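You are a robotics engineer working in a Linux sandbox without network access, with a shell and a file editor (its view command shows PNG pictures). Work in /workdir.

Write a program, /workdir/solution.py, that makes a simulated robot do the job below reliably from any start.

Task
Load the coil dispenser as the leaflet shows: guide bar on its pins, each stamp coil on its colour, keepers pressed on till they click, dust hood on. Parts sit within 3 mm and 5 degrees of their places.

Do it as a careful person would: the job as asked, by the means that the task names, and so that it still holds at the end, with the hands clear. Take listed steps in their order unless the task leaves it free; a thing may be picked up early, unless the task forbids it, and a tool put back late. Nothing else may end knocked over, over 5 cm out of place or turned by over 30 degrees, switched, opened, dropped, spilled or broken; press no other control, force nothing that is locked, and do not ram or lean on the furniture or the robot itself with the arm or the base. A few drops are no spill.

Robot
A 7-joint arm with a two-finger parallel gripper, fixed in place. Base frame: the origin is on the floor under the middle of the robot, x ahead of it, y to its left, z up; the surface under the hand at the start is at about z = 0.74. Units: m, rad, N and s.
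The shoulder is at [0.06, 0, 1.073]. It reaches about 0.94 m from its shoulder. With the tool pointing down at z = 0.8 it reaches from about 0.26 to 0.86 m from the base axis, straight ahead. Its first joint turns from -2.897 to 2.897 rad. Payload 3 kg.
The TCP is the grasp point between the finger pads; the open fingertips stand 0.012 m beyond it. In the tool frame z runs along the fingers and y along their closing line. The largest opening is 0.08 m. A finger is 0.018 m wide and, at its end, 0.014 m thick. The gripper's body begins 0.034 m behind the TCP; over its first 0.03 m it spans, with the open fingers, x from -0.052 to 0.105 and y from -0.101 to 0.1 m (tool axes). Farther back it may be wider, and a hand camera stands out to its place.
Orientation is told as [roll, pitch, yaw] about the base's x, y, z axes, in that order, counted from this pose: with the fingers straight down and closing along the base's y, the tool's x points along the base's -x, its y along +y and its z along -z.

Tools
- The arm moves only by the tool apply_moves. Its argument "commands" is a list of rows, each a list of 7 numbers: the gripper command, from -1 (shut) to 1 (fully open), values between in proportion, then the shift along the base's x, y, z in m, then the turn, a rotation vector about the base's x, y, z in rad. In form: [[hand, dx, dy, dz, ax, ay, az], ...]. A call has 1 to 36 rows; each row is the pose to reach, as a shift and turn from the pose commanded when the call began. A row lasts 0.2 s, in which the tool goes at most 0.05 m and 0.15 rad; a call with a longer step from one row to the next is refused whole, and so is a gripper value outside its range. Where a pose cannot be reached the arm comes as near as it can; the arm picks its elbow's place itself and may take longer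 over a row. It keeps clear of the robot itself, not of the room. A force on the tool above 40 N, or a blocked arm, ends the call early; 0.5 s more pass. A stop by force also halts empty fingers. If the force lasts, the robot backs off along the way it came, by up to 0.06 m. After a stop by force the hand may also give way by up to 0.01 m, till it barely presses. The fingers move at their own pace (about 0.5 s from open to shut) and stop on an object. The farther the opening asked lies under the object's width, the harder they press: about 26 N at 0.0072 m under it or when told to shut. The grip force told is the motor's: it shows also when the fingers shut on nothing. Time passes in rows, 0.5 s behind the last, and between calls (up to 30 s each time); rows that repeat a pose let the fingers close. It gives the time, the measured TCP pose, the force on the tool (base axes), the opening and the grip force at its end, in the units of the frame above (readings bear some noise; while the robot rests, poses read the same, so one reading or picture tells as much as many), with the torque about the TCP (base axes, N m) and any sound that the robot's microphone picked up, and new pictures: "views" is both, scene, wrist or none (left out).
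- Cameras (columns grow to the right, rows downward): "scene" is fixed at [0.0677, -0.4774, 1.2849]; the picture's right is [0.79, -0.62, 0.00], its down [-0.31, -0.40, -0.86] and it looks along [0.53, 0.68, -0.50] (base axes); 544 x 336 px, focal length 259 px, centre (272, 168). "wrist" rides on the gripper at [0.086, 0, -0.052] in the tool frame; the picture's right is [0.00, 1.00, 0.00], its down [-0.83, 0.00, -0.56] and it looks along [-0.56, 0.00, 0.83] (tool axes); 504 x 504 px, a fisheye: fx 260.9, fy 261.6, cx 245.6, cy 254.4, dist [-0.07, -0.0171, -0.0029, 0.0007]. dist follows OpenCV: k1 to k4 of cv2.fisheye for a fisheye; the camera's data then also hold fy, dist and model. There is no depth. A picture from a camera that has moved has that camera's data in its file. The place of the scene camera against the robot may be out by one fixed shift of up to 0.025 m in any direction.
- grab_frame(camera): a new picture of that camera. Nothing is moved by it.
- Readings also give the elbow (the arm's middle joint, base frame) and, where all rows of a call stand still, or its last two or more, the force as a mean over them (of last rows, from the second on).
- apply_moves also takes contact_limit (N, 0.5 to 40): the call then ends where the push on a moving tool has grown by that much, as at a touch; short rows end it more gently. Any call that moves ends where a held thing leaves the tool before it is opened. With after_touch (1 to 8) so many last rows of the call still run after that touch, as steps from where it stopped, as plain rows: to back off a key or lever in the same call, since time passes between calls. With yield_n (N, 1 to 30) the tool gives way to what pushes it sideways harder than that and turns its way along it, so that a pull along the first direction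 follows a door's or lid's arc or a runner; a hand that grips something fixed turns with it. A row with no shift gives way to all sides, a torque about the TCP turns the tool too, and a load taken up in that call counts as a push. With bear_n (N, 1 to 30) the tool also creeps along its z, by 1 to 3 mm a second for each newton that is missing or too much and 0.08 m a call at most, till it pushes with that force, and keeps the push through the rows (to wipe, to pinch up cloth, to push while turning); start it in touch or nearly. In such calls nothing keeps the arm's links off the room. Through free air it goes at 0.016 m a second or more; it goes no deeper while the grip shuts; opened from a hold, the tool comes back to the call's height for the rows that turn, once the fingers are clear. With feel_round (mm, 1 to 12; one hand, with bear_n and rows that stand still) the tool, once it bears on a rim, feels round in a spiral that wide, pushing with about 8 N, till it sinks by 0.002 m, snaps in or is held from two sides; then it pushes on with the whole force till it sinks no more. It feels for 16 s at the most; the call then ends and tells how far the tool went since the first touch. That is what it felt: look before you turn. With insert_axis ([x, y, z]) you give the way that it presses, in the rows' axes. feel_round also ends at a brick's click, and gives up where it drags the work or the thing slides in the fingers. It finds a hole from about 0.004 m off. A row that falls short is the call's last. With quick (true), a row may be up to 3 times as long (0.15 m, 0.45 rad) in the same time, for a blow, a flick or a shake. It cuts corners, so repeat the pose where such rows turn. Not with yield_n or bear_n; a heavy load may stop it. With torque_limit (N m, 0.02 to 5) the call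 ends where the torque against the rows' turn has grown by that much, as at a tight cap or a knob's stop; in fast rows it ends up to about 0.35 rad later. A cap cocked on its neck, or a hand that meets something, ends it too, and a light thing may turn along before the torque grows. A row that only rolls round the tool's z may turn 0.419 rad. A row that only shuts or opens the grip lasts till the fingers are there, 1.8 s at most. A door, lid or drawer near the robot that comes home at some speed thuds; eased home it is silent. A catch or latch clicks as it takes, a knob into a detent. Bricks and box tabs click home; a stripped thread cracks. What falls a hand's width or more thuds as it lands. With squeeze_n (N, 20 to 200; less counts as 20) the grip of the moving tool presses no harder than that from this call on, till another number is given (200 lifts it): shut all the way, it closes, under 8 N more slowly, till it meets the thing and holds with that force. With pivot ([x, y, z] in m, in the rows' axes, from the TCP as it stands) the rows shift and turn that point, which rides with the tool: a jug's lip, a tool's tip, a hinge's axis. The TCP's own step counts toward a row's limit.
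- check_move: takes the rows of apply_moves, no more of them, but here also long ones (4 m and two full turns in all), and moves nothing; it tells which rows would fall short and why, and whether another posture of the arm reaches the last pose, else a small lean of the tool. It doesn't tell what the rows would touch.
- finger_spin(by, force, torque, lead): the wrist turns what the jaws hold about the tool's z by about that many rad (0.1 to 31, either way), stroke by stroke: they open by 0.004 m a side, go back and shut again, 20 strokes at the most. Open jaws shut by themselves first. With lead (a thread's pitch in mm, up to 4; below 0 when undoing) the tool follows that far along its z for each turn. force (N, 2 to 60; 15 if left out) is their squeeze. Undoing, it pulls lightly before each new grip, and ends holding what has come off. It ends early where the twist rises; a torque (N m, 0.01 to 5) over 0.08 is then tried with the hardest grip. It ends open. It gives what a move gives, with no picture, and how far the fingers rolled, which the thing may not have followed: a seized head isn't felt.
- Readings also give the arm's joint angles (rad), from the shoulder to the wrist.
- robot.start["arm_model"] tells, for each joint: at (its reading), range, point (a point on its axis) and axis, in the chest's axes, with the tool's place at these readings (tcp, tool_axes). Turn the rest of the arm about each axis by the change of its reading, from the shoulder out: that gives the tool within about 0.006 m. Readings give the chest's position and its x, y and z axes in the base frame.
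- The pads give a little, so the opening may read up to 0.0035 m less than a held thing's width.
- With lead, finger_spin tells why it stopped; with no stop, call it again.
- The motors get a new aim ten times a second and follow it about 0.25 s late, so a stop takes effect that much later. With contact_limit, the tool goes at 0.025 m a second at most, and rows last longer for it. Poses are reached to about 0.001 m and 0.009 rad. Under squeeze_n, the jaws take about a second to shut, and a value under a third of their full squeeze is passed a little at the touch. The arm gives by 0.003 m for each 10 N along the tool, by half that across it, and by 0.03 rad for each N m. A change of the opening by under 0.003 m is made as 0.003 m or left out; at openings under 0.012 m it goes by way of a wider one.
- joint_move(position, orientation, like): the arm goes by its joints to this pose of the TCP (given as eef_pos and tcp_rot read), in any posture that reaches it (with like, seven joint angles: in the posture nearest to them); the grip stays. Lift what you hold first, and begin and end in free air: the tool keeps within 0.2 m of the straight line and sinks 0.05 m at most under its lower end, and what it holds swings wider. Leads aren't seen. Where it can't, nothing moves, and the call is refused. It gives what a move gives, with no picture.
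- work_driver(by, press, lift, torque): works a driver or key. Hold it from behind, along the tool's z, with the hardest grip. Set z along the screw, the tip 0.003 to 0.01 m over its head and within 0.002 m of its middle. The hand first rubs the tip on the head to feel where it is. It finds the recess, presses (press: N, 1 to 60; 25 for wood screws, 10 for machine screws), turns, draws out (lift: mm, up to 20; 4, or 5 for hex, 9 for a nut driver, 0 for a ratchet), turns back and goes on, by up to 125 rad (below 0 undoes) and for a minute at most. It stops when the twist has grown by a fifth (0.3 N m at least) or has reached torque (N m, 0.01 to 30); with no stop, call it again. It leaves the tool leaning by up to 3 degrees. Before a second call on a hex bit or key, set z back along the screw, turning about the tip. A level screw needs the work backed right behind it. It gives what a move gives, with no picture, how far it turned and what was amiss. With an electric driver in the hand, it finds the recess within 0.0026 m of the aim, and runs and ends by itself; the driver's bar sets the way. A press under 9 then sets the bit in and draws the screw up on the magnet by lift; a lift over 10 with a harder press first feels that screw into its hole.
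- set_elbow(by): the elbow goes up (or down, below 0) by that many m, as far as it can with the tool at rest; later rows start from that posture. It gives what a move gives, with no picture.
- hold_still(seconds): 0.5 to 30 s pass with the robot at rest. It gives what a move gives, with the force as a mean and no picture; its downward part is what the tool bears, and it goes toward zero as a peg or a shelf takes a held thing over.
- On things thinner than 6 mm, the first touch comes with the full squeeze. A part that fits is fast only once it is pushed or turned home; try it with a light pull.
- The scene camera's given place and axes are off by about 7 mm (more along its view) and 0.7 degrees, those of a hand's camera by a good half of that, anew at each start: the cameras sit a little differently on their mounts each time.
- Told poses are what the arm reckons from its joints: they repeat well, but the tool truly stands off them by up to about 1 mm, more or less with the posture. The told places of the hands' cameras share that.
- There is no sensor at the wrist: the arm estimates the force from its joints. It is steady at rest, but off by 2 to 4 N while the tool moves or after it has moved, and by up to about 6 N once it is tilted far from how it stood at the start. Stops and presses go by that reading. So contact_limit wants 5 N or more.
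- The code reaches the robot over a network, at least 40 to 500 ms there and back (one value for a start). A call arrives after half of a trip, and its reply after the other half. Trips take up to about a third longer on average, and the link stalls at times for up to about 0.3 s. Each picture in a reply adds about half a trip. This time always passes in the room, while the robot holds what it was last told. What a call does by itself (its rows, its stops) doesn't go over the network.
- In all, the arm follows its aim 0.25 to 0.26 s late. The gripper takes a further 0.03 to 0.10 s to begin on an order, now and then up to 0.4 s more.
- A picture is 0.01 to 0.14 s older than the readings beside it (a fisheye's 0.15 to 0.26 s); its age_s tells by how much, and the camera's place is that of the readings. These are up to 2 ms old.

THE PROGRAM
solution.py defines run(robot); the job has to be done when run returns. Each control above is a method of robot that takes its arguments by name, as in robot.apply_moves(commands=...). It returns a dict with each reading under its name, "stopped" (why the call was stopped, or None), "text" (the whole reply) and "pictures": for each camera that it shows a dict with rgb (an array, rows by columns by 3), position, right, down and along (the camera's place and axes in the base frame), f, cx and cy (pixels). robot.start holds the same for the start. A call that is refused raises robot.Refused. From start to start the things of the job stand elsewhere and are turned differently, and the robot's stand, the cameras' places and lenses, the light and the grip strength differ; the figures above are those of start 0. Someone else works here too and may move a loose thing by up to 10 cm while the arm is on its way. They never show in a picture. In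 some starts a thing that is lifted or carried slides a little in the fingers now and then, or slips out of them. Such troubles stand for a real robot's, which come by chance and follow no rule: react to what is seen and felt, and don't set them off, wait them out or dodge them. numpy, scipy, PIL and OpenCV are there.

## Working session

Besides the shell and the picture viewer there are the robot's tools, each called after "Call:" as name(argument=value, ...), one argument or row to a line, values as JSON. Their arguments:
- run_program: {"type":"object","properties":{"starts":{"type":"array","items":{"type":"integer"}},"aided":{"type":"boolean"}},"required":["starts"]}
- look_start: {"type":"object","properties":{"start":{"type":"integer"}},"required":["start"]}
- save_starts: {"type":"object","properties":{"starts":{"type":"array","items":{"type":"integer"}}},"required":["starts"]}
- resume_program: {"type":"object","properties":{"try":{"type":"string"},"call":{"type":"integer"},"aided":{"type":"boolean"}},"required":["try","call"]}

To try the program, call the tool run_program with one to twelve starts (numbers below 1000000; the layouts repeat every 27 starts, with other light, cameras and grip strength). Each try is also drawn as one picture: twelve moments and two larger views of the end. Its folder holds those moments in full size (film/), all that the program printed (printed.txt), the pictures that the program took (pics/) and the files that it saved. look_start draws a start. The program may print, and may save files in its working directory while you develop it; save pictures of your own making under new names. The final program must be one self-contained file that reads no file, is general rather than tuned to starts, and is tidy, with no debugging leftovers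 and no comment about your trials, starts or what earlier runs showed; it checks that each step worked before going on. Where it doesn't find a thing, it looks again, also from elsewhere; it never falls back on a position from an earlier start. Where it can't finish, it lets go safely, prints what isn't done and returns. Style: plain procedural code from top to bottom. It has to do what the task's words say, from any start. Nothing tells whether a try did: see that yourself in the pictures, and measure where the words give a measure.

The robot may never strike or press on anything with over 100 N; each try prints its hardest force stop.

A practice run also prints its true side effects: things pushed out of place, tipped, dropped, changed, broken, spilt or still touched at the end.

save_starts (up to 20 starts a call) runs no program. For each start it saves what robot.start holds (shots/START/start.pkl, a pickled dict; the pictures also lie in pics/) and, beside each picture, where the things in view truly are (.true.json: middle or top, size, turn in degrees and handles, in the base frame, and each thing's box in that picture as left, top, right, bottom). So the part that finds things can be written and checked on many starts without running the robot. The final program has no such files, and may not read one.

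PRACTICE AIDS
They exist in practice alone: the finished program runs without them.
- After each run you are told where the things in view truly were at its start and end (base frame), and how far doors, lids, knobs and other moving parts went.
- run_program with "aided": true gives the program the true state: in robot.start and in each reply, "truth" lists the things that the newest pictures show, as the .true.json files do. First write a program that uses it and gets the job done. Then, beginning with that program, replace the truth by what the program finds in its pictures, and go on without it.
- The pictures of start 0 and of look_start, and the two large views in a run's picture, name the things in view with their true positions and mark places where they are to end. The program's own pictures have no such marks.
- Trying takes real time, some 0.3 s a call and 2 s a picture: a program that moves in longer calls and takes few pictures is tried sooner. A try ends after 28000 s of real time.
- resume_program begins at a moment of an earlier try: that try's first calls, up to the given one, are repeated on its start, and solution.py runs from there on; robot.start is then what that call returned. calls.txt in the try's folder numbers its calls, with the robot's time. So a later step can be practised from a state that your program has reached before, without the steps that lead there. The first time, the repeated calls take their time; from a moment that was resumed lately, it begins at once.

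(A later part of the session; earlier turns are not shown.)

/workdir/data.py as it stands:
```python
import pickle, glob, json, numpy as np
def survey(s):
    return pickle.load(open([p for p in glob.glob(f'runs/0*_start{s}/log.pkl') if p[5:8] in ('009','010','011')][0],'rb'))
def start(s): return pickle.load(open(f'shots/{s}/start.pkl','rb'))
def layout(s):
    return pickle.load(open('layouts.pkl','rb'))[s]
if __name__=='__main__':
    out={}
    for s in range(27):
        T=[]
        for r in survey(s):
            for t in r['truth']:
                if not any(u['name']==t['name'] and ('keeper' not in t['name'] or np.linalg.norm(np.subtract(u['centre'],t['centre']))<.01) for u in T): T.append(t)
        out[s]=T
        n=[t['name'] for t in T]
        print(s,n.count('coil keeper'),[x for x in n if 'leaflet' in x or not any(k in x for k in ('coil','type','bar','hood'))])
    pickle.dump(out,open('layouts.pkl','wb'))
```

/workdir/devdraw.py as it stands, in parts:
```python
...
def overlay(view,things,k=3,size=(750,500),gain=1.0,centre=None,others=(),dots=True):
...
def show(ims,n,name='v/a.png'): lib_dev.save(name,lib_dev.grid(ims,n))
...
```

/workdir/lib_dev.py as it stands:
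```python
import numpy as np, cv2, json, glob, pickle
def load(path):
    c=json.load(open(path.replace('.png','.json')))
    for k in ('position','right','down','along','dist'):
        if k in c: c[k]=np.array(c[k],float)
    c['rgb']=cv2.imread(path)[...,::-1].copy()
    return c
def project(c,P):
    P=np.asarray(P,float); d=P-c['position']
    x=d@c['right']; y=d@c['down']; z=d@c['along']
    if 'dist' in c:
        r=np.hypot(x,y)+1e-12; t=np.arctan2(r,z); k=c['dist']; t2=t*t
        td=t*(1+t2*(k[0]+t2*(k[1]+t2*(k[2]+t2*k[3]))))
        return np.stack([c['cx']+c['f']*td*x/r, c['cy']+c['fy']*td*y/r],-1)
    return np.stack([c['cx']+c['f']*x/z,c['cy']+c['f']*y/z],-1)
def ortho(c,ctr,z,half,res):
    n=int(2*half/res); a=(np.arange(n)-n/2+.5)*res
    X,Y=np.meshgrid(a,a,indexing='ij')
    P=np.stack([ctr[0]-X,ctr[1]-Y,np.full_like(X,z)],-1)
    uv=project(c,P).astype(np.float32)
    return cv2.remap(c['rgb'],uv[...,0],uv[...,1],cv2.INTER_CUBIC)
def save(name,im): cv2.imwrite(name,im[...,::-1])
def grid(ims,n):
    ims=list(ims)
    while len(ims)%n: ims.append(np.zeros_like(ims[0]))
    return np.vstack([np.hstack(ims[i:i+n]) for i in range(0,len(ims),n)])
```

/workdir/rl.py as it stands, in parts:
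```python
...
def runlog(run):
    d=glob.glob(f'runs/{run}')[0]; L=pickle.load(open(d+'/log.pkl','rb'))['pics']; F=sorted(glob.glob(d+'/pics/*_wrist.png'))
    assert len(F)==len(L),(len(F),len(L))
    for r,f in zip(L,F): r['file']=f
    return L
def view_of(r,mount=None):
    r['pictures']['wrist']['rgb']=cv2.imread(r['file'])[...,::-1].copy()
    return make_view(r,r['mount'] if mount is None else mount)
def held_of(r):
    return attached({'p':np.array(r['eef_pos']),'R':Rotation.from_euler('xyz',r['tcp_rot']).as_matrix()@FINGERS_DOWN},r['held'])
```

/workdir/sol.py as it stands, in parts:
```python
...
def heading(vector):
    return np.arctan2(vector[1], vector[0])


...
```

```bash
cd /workdir && cat rl.py devdraw.py && cat > t_tmp.py <<'E'
from rl import *
L=runlog('025_start112')
ims=[cv2.resize(np.clip(view_of(L[i])['image'],0,255).astype(np.uint8),(400,400),interpolation=cv2.INTER_AREA) for i in (18,19,20,21,22,23,24,25)]
show(ims,4)
for n,t in L[20]['things'].items(): print(n,np.round(t['p']*1000),round(np.degrees(heading(t['R'][:,0]))))
E
OMP_NUM_THREADS=1 python t_tmp.py
```

```text
from sol import *
from devdraw import *
import pickle,glob
def runlog(run):
    d=glob.glob(f'runs/{run}')[0]; L=pickle.load(open(d+'/log.pkl','rb'))['pics']; F=sorted(glob.glob(d+'/pics/*_wrist.png'))
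    assert len(F)==len(L),(len(F),len(L))
    for r,f in zip(L,F): r['file']=f
    return L
def view_of(r,mount=None):
    r['pictures']['wrist']['rgb']=cv2.imread(r['file'])[...,::-1].copy()
    return make_view(r,r['mount'] if mount is None else mount)
def held_of(r):
    return attached({'p':np.array(r['eef_pos']),'R':Rotation.from_euler('xyz',r['tcp_rot']).as_matrix()@FINGERS_DOWN},r['held'])
from sol import *
import lib_dev
def overlay(view,things,k=3,size=(750,500),gain=1.0,centre=None,others=(),dots=True):
    im=np.clip(cv2.resize(view['image'],None,fx=k,fy=k,interpolation=cv2.INTER_CUBIC)*gain,0,255).astype(np.uint8); U=[]
    for th in things:
        eye=to_local(th,view['camera']['p'])
        P=to_world(th,np.vstack([outline(s,eye)[0] for s in th['solids'] if s['edges']])); P=P[in_sight(view,P,[th,*others])]
        uv=project(view,P); U.append(uv)
        if dots:
            for u in uv: cv2.circle(im,tuple(np.round(((u+.5)*k-.5)*16).astype(int)),16,(255,255,0),-1,cv2.LINE_AA,4)
    U=np.vstack(U)
    if size is None: return im
    c=(U.min(0)+U.max(0))/2 if centre is None else np.array(centre)
    return cv2.getRectSubPix(im,size,tuple(np.round(c*k).astype(float)))
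def show(ims,n,name='v/a.png'): lib_dev.save(name,lib_dev.grid(ims,n))
def scatter(x,y,c=None,size=(420,320),label=''):
    im=np.full((size[1],size[0],3),255,np.uint8); x=np.array(x,float); y=np.array(y,float)
    c=np.zeros(len(x)) if c is None else np.array(c,float); col=cv2.applyColorMap(np.uint8(255*(c-c.min())/(np.ptp(c)+1e-9)),cv2.COLORMAP_JET).reshape(-1,3)[:,::-1]
    fx=lambda v:int(30+(v-x.min())/np.ptp(x)*(size[0]-40)); fy=lambda v:int(size[1]-20-(v-y.min())/np.ptp(y)*(size[1]-40))
    cv2.line(im,(0,fy(0)),(size[0],fy(0)),(200,200,200)); cv2.line(im,(fx(0),0),(fx(0),size[1]),(200,200,200))
    for a,b,k in zip(x,y,col): cv2.circle(im,(fx(a),fy(b)),2,k.tolist(),-1)
    cv2.putText(im,'%s x %.3g..%.3g y %.3g..%.3g'%(label,x.min(),x.max(),y.min(),y.max()),(5,12),0,.42,(0,0,0))
    return im
base [501. 317. 740.] -167
leaflet [717. 536. 745.] 44
wall [194. 666. 740.] 45
green coil [366. 467. 740.] 0
hood [722. 248. 740.] 15
red keeper [676. 506. 740.] 0
blue keeper [437. 578. 740.] 0
green keeper [449. 642. 740.] 0
```

View /workdir/v/a.png

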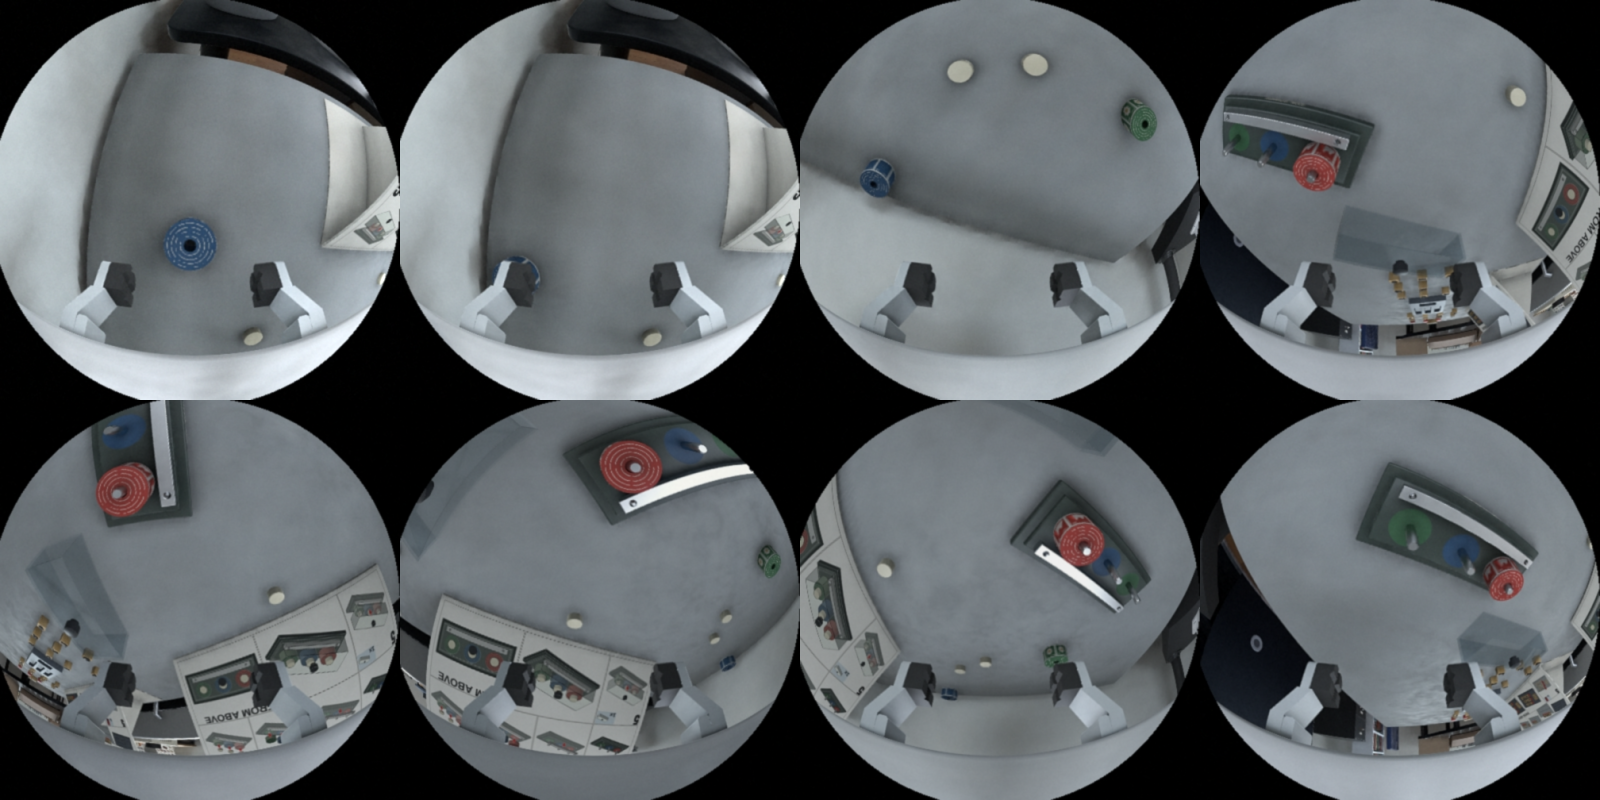

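```bash
cd /workdir && cat > t_tmp.py <<'E'
from rl import *
L=runlog('025_start113')
ims=[overlay(view_of(L[i]),[held_of(L[i])],k=1.6,size=(400,400),gain=1.3) for i in (24,25,27,29)]
ims+=[overlay(view_of(L[i]),[held_of(L[i])],k=1.6,size=(400,400),gain=1.3) for i in range(len(L)) if L[i]['held'] and L[i]['held']['kind']=='coil' and i not in range(24,30)][:4]
show(ims,4)
E
OMP_NUM_THREADS=1 python t_tmp.py; sed -n 198,225p runs/025_start113/log.txt | cut -c1-150
```

```text
    #92 t188 1 rows  -> [643.6 84.8 781.5 | 0.3 8.5 53.1] err 0.1 F[-0.9 -0.8 -1.1] w52.6    q3 0.38 q5 -0.51
    #93 t189 3 rows  -> [642.7 85.0 837.8 | 0.3 8.5 53.1] err 1.1 F[-0.6  0.2 -2.1] w52.6    q3 0.42 q5 -0.45
  untwist_arm 
  pick_up green coil
    locate green coil
      #94 t194 20 rows  -> [642.0 85.5 896.5 | -0.2 -10.9 -72.1] err 1.1 F[-2.5  0.  -0.3] w52.6    q3 0.00 q5 -0.29
      #95 t195 1 rows  -> [642.4 85.2 899.8 | -0.0 -11.6 -78.4] err 0.5 F[-0.7  0.8 -2.4] w52.6    q3 -0.02 q5 -0.29
      #96 t195 1 rows {'views': 'wrist'} -> [642.5 85.1 899.8 | 0.0 -11.6 -78.2] err 0.3 F[-0.7  0.9 -2.2] w52.6    pic30 q3 -0.02 q5 -0.29
      #97 t198 9 rows  -> [642.9 85.0 900.3 | -0.1 -11.6 -15.3] err 0.4 F[-1.3  1.2 -1.4] w52.6    q3 0.21 q5 -0.32
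      #98 t199 1 rows {'views': 'wrist'} -> [643.0 84.8 900.2 | -0.1 -11.6 -15.4] err 0.4 F[-1.7  1.2 -1.6] w52.6    pic31 q3 0.21 q5 -0.32
      #99 t201 9 rows  -> [642.6 85.1 899.8 | -0.1 -11.3 47.8] err 0.3 F[-1.6 -0.6 -0.5] w52.6    q3 0.58 q5 -0.13
      #100 t202 1 rows {'views': 'wrist'} -> [642.6 85.0 900.1 | -0.1 -11.4 47.6] err 0.2 F[-1.9 -0.2 -0.8] w52.6    pic32 q3 0.58 q5 -0.13
      #101 t205 9 rows  -> [642.9 84.3 900.2 | -0.2 -11.4 110.9] err 0.8 F[-0.2 -0.5 -1.6] w52.6    q3 0.83 q5 -0.27
      #102 t206 1 rows {'views': 'wrist'} -> [642.5 84.8 900.6 | -0.1 -11.4 110.7] err 0.6 F[ 0.  -0.8 -1.3] w52.6    pic33 q3 0.83 q5 -0.27
      fit base (633.4 -71.2 740.0) yaw 36.0 m0.22 n172 s0.48 d[10.1 -3.   0. ] r[ 0.  -0.  -4.4] 
      find base: None (0.2s)
      find_fallen green coil: coil (628.4 66.3 746.9) yaw -1.0 m0.83 n277 s0.00 axis [-17.5  28.8  94.1] fallen True (9.3s)
    plan_grasp : [625.4 71.2 769.9 | 0.0 0.0 119.0] w53 final False gap 20.9 (0.1s)
    #103 t217 3 rows  -> [624.8 71.2 855.1 | -0.1 -0.3 119.0] err 0.7 F[-0.7  0.1 -0.9] w52.6    q3 0.69 q5 -0.52
    #104 t221 18 rows {'contact_limit': 9} -> [625.8 70.9 769.0 | 0.0 -0.3 119.0] err 1.0 F[-2.3 -0.8 -1.5] w52.6    q3 0.54 q5 -0.67
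    #105 t222 1 rows  -> [625.6 71.0 769.5 | 0.0 -0.3 119.0] err 0.4 F[-1.4 -2.1 -1.5] w42.0    q3 0.54 q5 -0.67
    #106 t224 3 rows  -> [624.5 71.0 832.0 | 0.0 -0.3 119.0] err 1.1 F[-0.4  0.3 -2.2] w42.0    q3 0.64 q5 -0.56
  set_down green coil
    plan_set_down : [614.8 80.3 763.6 | 0.0 -19.7 167.9] (1.4s)
    #107 t228 10 rows  -> [614.6 79.9 825.7 | -0.1 -19.5 168.0] err 0.5 F[ 0.4 -0.4 -3.1] w42.0    q3 0.86 q5 -0.53
    #108 t232 13 rows {'contact_limit': 8} -> [614.5 80.0 762.9 | -0.1 -19.5 168.0] err 0.9 F[-2.2 -1.5  0. ] w42.0 stopped in row 13: the force on th
    #109 t233 1 rows  -> [614.5 80.0 762.9 | -0.1 -19.5 168.0] err 0.0 F[-2.2 -1.7 -0.6] w53.0    q3 0.77 q5 -0.59
    #110 t234 4 rows  -> [614.6 80.7 839.6 | -0.1 -19.4 168.0] err 0.7 F[-2.8  0.8 -1.5] w53.0    q3 0.87 q5 -0.50
```

View /workdir/v/a.png

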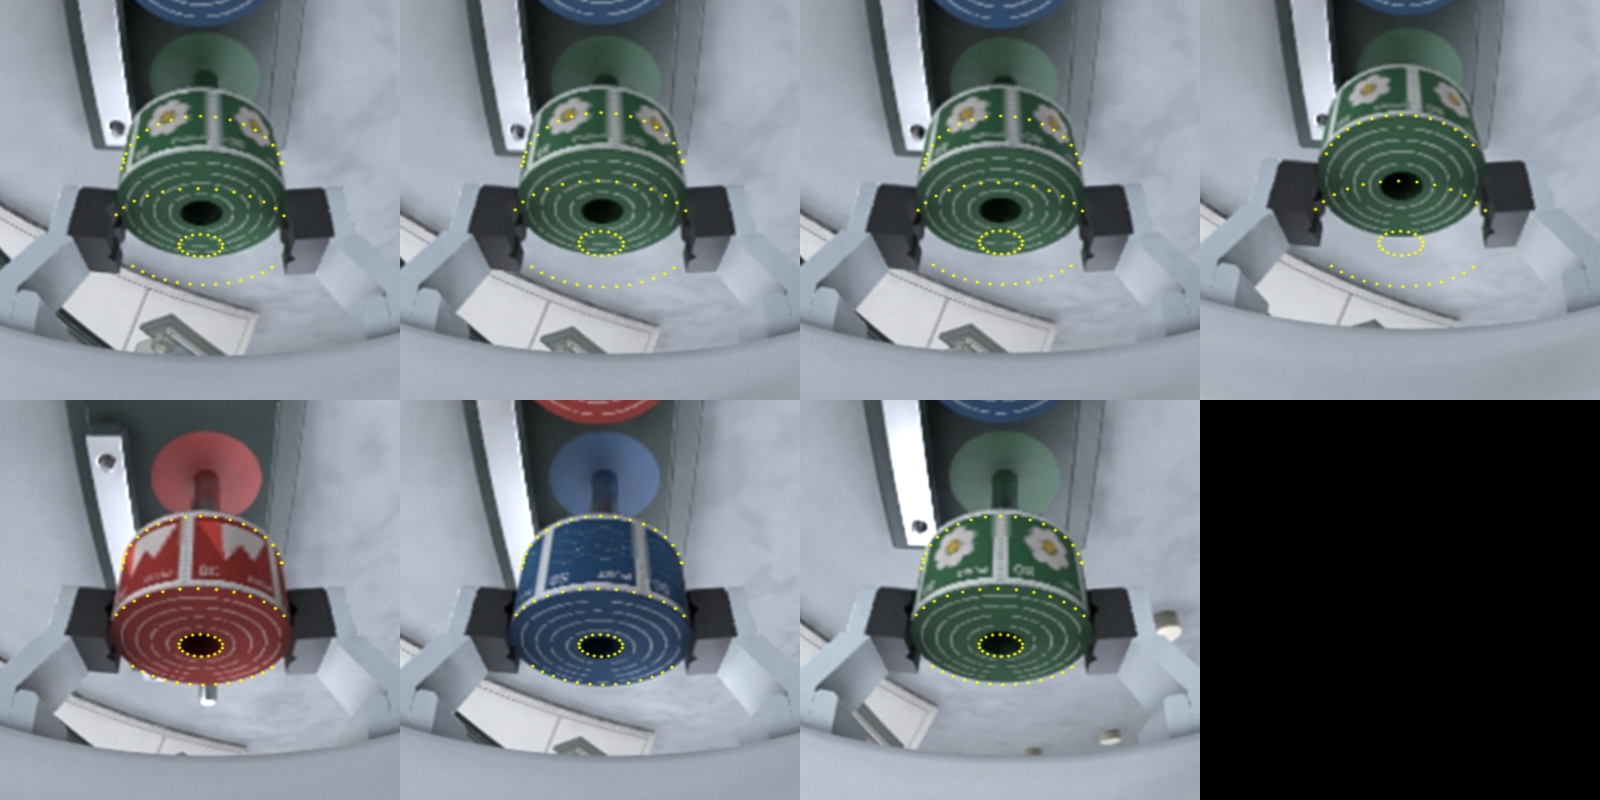

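```bash
cd /workdir && for f in runs/0[12]*/log.txt; do grep -A1 "track_held" $f | grep "fit " | sed "s#^ *#$(echo $f | cut -d/ -f2) #"; done > t_held.txt; wc -l t_held.txt; python - <<'E'
import re,numpy as np
rows=[]
for l in open('/workdir/t_held.txt'):
    m=re.match(r'(\S+) fit (\w+) .* m([\d.]+) n(\d+) .* d\[(.*?)\] r\[(.*?)\]',l)
    rows.append((m[1],m[2],float(m[3]),int(m[4]),np.array(m[5].split(),float),np.array(m[6].split(),float)))
for k in ('bar','coil','keeper','hood'):
    R=[r for r in rows if r[1]==k]; M=np.array([r[2] for r in R])
    print(k,len(R),'match pct',np.percentile(M,[0,2,5,10,25,50,90]).round(2))
    for r in R:
        if np.linalg.norm(r[4])>1.8 or r[2]<{'bar':.65,'coil':.7,'keeper':.6,'hood':.5}[k] or abs(r[5]).max()>2.5: print('  ',r[0],r[2],r[3],r[4],r[5])
E
```

```text
385 t_held.txt
bar 43 match pct [0.81 0.81 0.81 0.82 0.84 0.87 0.91]
   017_start73 0.88 71 [-2.4 -0.1  0.6] [0.2 0.3 0.4]
   025_start116 0.86 69 [-2.1 -0.  -0.1] [ 0.1  0.  -0.1]
coil 106 match pct [0.41 0.47 0.6  0.84 0.88 0.91 0.94]
   025_start113 0.55 64 [-0.3 -0.1  1.1] [-0.1 -3.2  0. ]
   025_start113 0.49 64 [ 2.2  0.2 -0.7] [-0.1 -1.7  0. ]
   025_start113 0.49 64 [ 0.6  0.1 -1.4] [-0.   1.9 -0. ]
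   025_start113 0.42 60 [ 1.  -0.1  3.5] [ 0.  -2.7  0. ]
   025_start113 0.41 58 [ 2.3 -0.   3.2] [-0.  -1.7  0. ]
   025_start113 0.47 57 [-2.3  0.   3.7] [-0.  -0.9 -0. ]
   025_start115 0.77 67 [-2.4  0.3  1.6] [-0.1  1.1  0. ]
keeper 217 match pct [0.34 0.4  0.44 0.5  0.8  0.85 0.9 ]
   017_start61 0.44 19 [2.4 0.  0.8] [-0.   0.6 -0. ]
   017_start61 0.47 19 [-1.2  0.   0.1] [-0.  -0.9  0. ]
   017_start61 0.45 19 [ 0.8 -0.  -0. ] [0.  0.6 0. ]
   017_start61 0.44 19 [ 0.1 -0.  -0. ] [ 0.   0.2 -0. ]
   017_start61 0.45 19 [ 0.2  0.  -0. ] [-0.   0.4  0. ]
   017_start61 0.54 19 [-1.4  0.   0.2] [-0.  -1.3  0. ]
   017_start61 0.46 19 [0.7 0.  0. ] [-0.   0.6  0. ]
   019_start2 0.79 23 [ 1.8  0.1 -0.1] [-0.  -0.7  0. ]
   019_start9 0.41 23 [ 2.2  0.  -0.1] [-0.   1.6  0. ]
   019_start9 0.37 23 [ 1.6 -0.1 -0.1] [-0.   0.6  0. ]
   019_start9 0.4 23 [-1.7  0.  -0.3] [ 0.  -1.4 -0. ]
   019_start9 0.52 23 [3.6 0.  1.4] [-0.   0.1 -0. ]
   019_start9 0.5 23 [ 0.3  0.1 -0.1] [-0.  -0.1 -0. ]
   019_start9 0.43 23 [3.5 0.1 1.1] [-0.   0.2 -0. ]
   019_start9 0.49 21 [ 0.1  0.1 -0. ] [-0.  0.  0.]
   019_start9 0.47 23 [2.5 0.1 0.9] [-0.  0. -0.]
   019_start9 0.49 23 [ 0.2  0.1 -0.1] [-0.  -0.4  0. ]
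   019_start9 0.56 23 [2.5 0.1 0.8] [-0.  -0.3 -0. ]
   019_start9 0.56 23 [0.1 0.  0. ] [-0.  -0.5 -0. ]
   019_start9 0.54 23 [ 1.5 -0.   0.7] [ 0.  -0.8 -0. ]
   019_start9 0.34 23 [ 1.4 -0.1 -0.1] [0.  1.7 0. ]
   019_start9 0.42 23 [-1.9  0.2  0.1] [-0.  -1.8 -0. ]
   019_start9 0.51 21 [0.3 0.2 0.3] [-0.  -0.5  0. ]
   019_start9 0.56 21 [-0.1 -0.   0.1] [ 0.  -0.6 -0. ]
   019_start9 0.52 21 [-0.2 -0.1  0.1] [ 0.  -1.1 -0. ]
   019_start9 0.4 23 [-1.   0.2  0.3] [ 0. -1. -0.]
   019_start9 0.45 23 [ 3.5 -0.   0.4] [-0.   1.6 -0. ]
   019_start9 0.39 23 [ 0.6  0.  -0.3] [-0.   0.6  0. ]
   019_start9 0.58 23 [ 2.  -0.  -0.1] [ 0.   0.7 -0. ]
   019_start9 0.43 22 [ 1.4 -0.2 -0.3] [0.  1.2 0. ]
   019_start9 0.39 23 [ 1.   0.1 -0. ] [-0.   0.4  0. ]
   019_start9 0.48 23 [-1.9  0.   0.2] [ 0.  -1.5  0. ]
   019_start9 0.43 23 [-0.9  0.1  0.5] [ 0.  -0.9 -0. ]
   019_start9 0.51 23 [-0.  -0.   0.3] [ 0.  -0.3 -0. ]
   019_start9 0.5 23 [ 1.   0.1 -0.4] [-0.  -0.2 -0. ]
hood 19 match pct [0.7  0.7  0.71 0.72 0.74 0.79 0.81]
   025_start109 0.81 219 [-0.3 -0.1 -6.6] [-0.4  0.3  0.8]
```

```bash
cd /workdir && cp -r src src_v2 && cat ed.py inj.py t_grasp.py
```

```text
def sub(path, old, new, count=1):
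    path='src/'+path if '/' not in path else path
    s=open(path).read(); assert s.count(old)>=1,(path,old); open(path,'w').write(s.replace(old,new,count))
def fn(path, name, new):
    """replace a whole top-level function"""
    import re
    path='src/'+path if '/' not in path else path
    s=open(path).read(); m=re.search(r'^def %s\(.*?(?=^\S|\Z)'%name,s[0:],re.S|re.M)
    i=s.index('def %s('%name) if s.startswith('def %s('%name) else s.index('\ndef %s('%name)+1
    m=re.search(r'\n\n\n(?=\S)|\n*\Z',s[i:]); j=i+m.start()
    open(path,'w').write(s[:i]+new.strip('\n')+s[j:] if new else s[:i]+s[j:].lstrip('\n'))

_travel = travel; _dropped = set(); _rng = None; _cur = [None]
_load2 = load
def load(job, name):
    _cur[0] = name; return _load2(job, name)
def travel(job, goal):
    global _rng
    if _rng is None: _rng = np.random.default_rng(int(abs(job['robot'].start['pictures']['wrist']['rgb'].sum())))
    h = job['held']
    if h and _cur[0] not in _dropped and np.linalg.norm((goal[:3] - job['things']['base']['p'])[:2]) < 0.1:
        _dropped.add(_cur[0])
        if _rng.random() < _INJ.get(h['kind'], 0):
            tgt = goal + np.r_[_rng.normal(size=2) * 0.018, 0, _rng.normal(size=2) * 0.06, _rng.normal() * 0.3]
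            mid = job['aim'] + _rng.uniform(0.6, 1) * (tgt - job['aim'])
            pre = mid + np.r_[0.03 * (job['aim'] - tgt)[:3] / np.linalg.norm((job['aim'] - tgt)[:3]), 0, 0, 0]
            _travel(job, pre)
            job['opening'] = GRIP_WIDTH[h['kind']] + 0.004
            _send(job, between(job['aim'], mid, 0.02, 0.13)[:3] + [mid] * 2); _L['n'] += 1
            _log('INJECTED DROP ' + _cur[0]); set_fingers(job, 0)
    return _travel(job, goal)
_locate2 = locate
def locate(job, name):
    _n0 = [0]; lf = look_from
    def limited(job, stands):
        _n0[0] += 1
        if _n0[0] > _INJ.get('stands', 9): raise KeyError('dev stop: not found')
        return lf(job, stands)
    globals()['look_from'] = limited
    try: return _locate2(job, name)
    finally: globals()['look_from'] = lf
if 'parts' in _INJ:
    _load3 = load
    def load(job, name):
        if name in _INJ['parts']:
            for _ in range(_INJ.get('repeat', 1) - 1):
                try:
                    rise(job)
                    if job['held']: set_down(job, name)
                    untwist_arm(job); _cur[0] = name; _dropped.discard(name)
                    if pick_up(job, name): mount(job, name)
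                except RuntimeError as e: print(name, e)
            return _load3(job, name)
        if _INJ.get('all'): return _load3(job, name)
        raise KeyError('dev stop')
from sol import *
from data import *
import time,sys
W={**pickle.load(open('fixed0.pkl','rb')),**pickle.load(open('fixed1.pkl','rb'))}
def world(s):
    T={}; ks=['red keeper','blue keeper','green keeper']
    for t in layout(s):
        n={'coil dispenser base':'base','guide bar':'bar','dust hood':'hood','red stamp coil':'red coil','blue stamp coil':'blue coil','green stamp coil':'green coil'}.get(t['name'])
        if t['name']=='coil keeper' and ks: n=ks.pop(0)
        if n: T[n]=new_thing(kind_of(n),t['centre'],np.radians(t['yaw']))
    T={'base':T.pop('base'),**T}
    for w in W[s]: T[w['kind']]=dict(w,solids=SHAPES[w['kind']])
    return T
ORDER=['bar','red coil','blue coil','green coil','red keeper','blue keeper','green keeper','hood']
if __name__=='__main__':
  for s in map(int,sys.argv[1:]) if sys.argv[1:] else range(27):
    T=world(s); now=np.array([.5,0,.9,0,0,heading(T['base']['p'])]); o='%2d'%s; t0=time.time()
    for n in ORDER:
        if n not in T: o+=' |%s ?'%n[-4:]; continue
        part=T.pop(n); g=plan_grasp(part,list(T.values()),now)
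        if g is None or (n=='bar' and g['gap']<.0045):
            sh=plan_shove(part,list(T.values()),now) if n=='bar' else None
            o+=' |SHOVE'+('%.0f,%.0f'%(1000*np.linalg.norm(sh['end']-sh['pose']),1000*room(sh['pose'],hand_points(0),list(T.values()))) if sh else '-none')
        if g is None: o+=' |NONE'; continue
        P=hand_points(g['opening']); H=frame(g['pose']); 
        roll=np.degrees(np.arcsin(H['R'][2,1])); pitch=np.degrees(np.arcsin(H['R'][2,0]))
        o+=' |%.0f'%min(99,1000*room(g['pose'],P,list(T.values())))
        if not g['final']: o+=' r%.0f p%.0f'%(roll,pitch)
        if g['opening']>opening_for(part['kind']): o+=' w%.0f'%(1000*g['opening'])
        if n=='bar': o+=' s%.0f'%(1000*to_local(H,part['p'])[0])
        assert np.linalg.norm(attached(H,g['held'])['p']-part['p'])<(0.001 if g['opening']==opening_for(part['kind']) and n!='bar' else 0.05)
        if g['final']:
            p=plan_seat(n,g['held'],T['base'],[v for k,v in T.items() if k!='base'],g['pose'])
            if p is None: o+=' NOSEAT'
            else: now=p
    print(o,'%.1fs'%(time.time()-t0))
```

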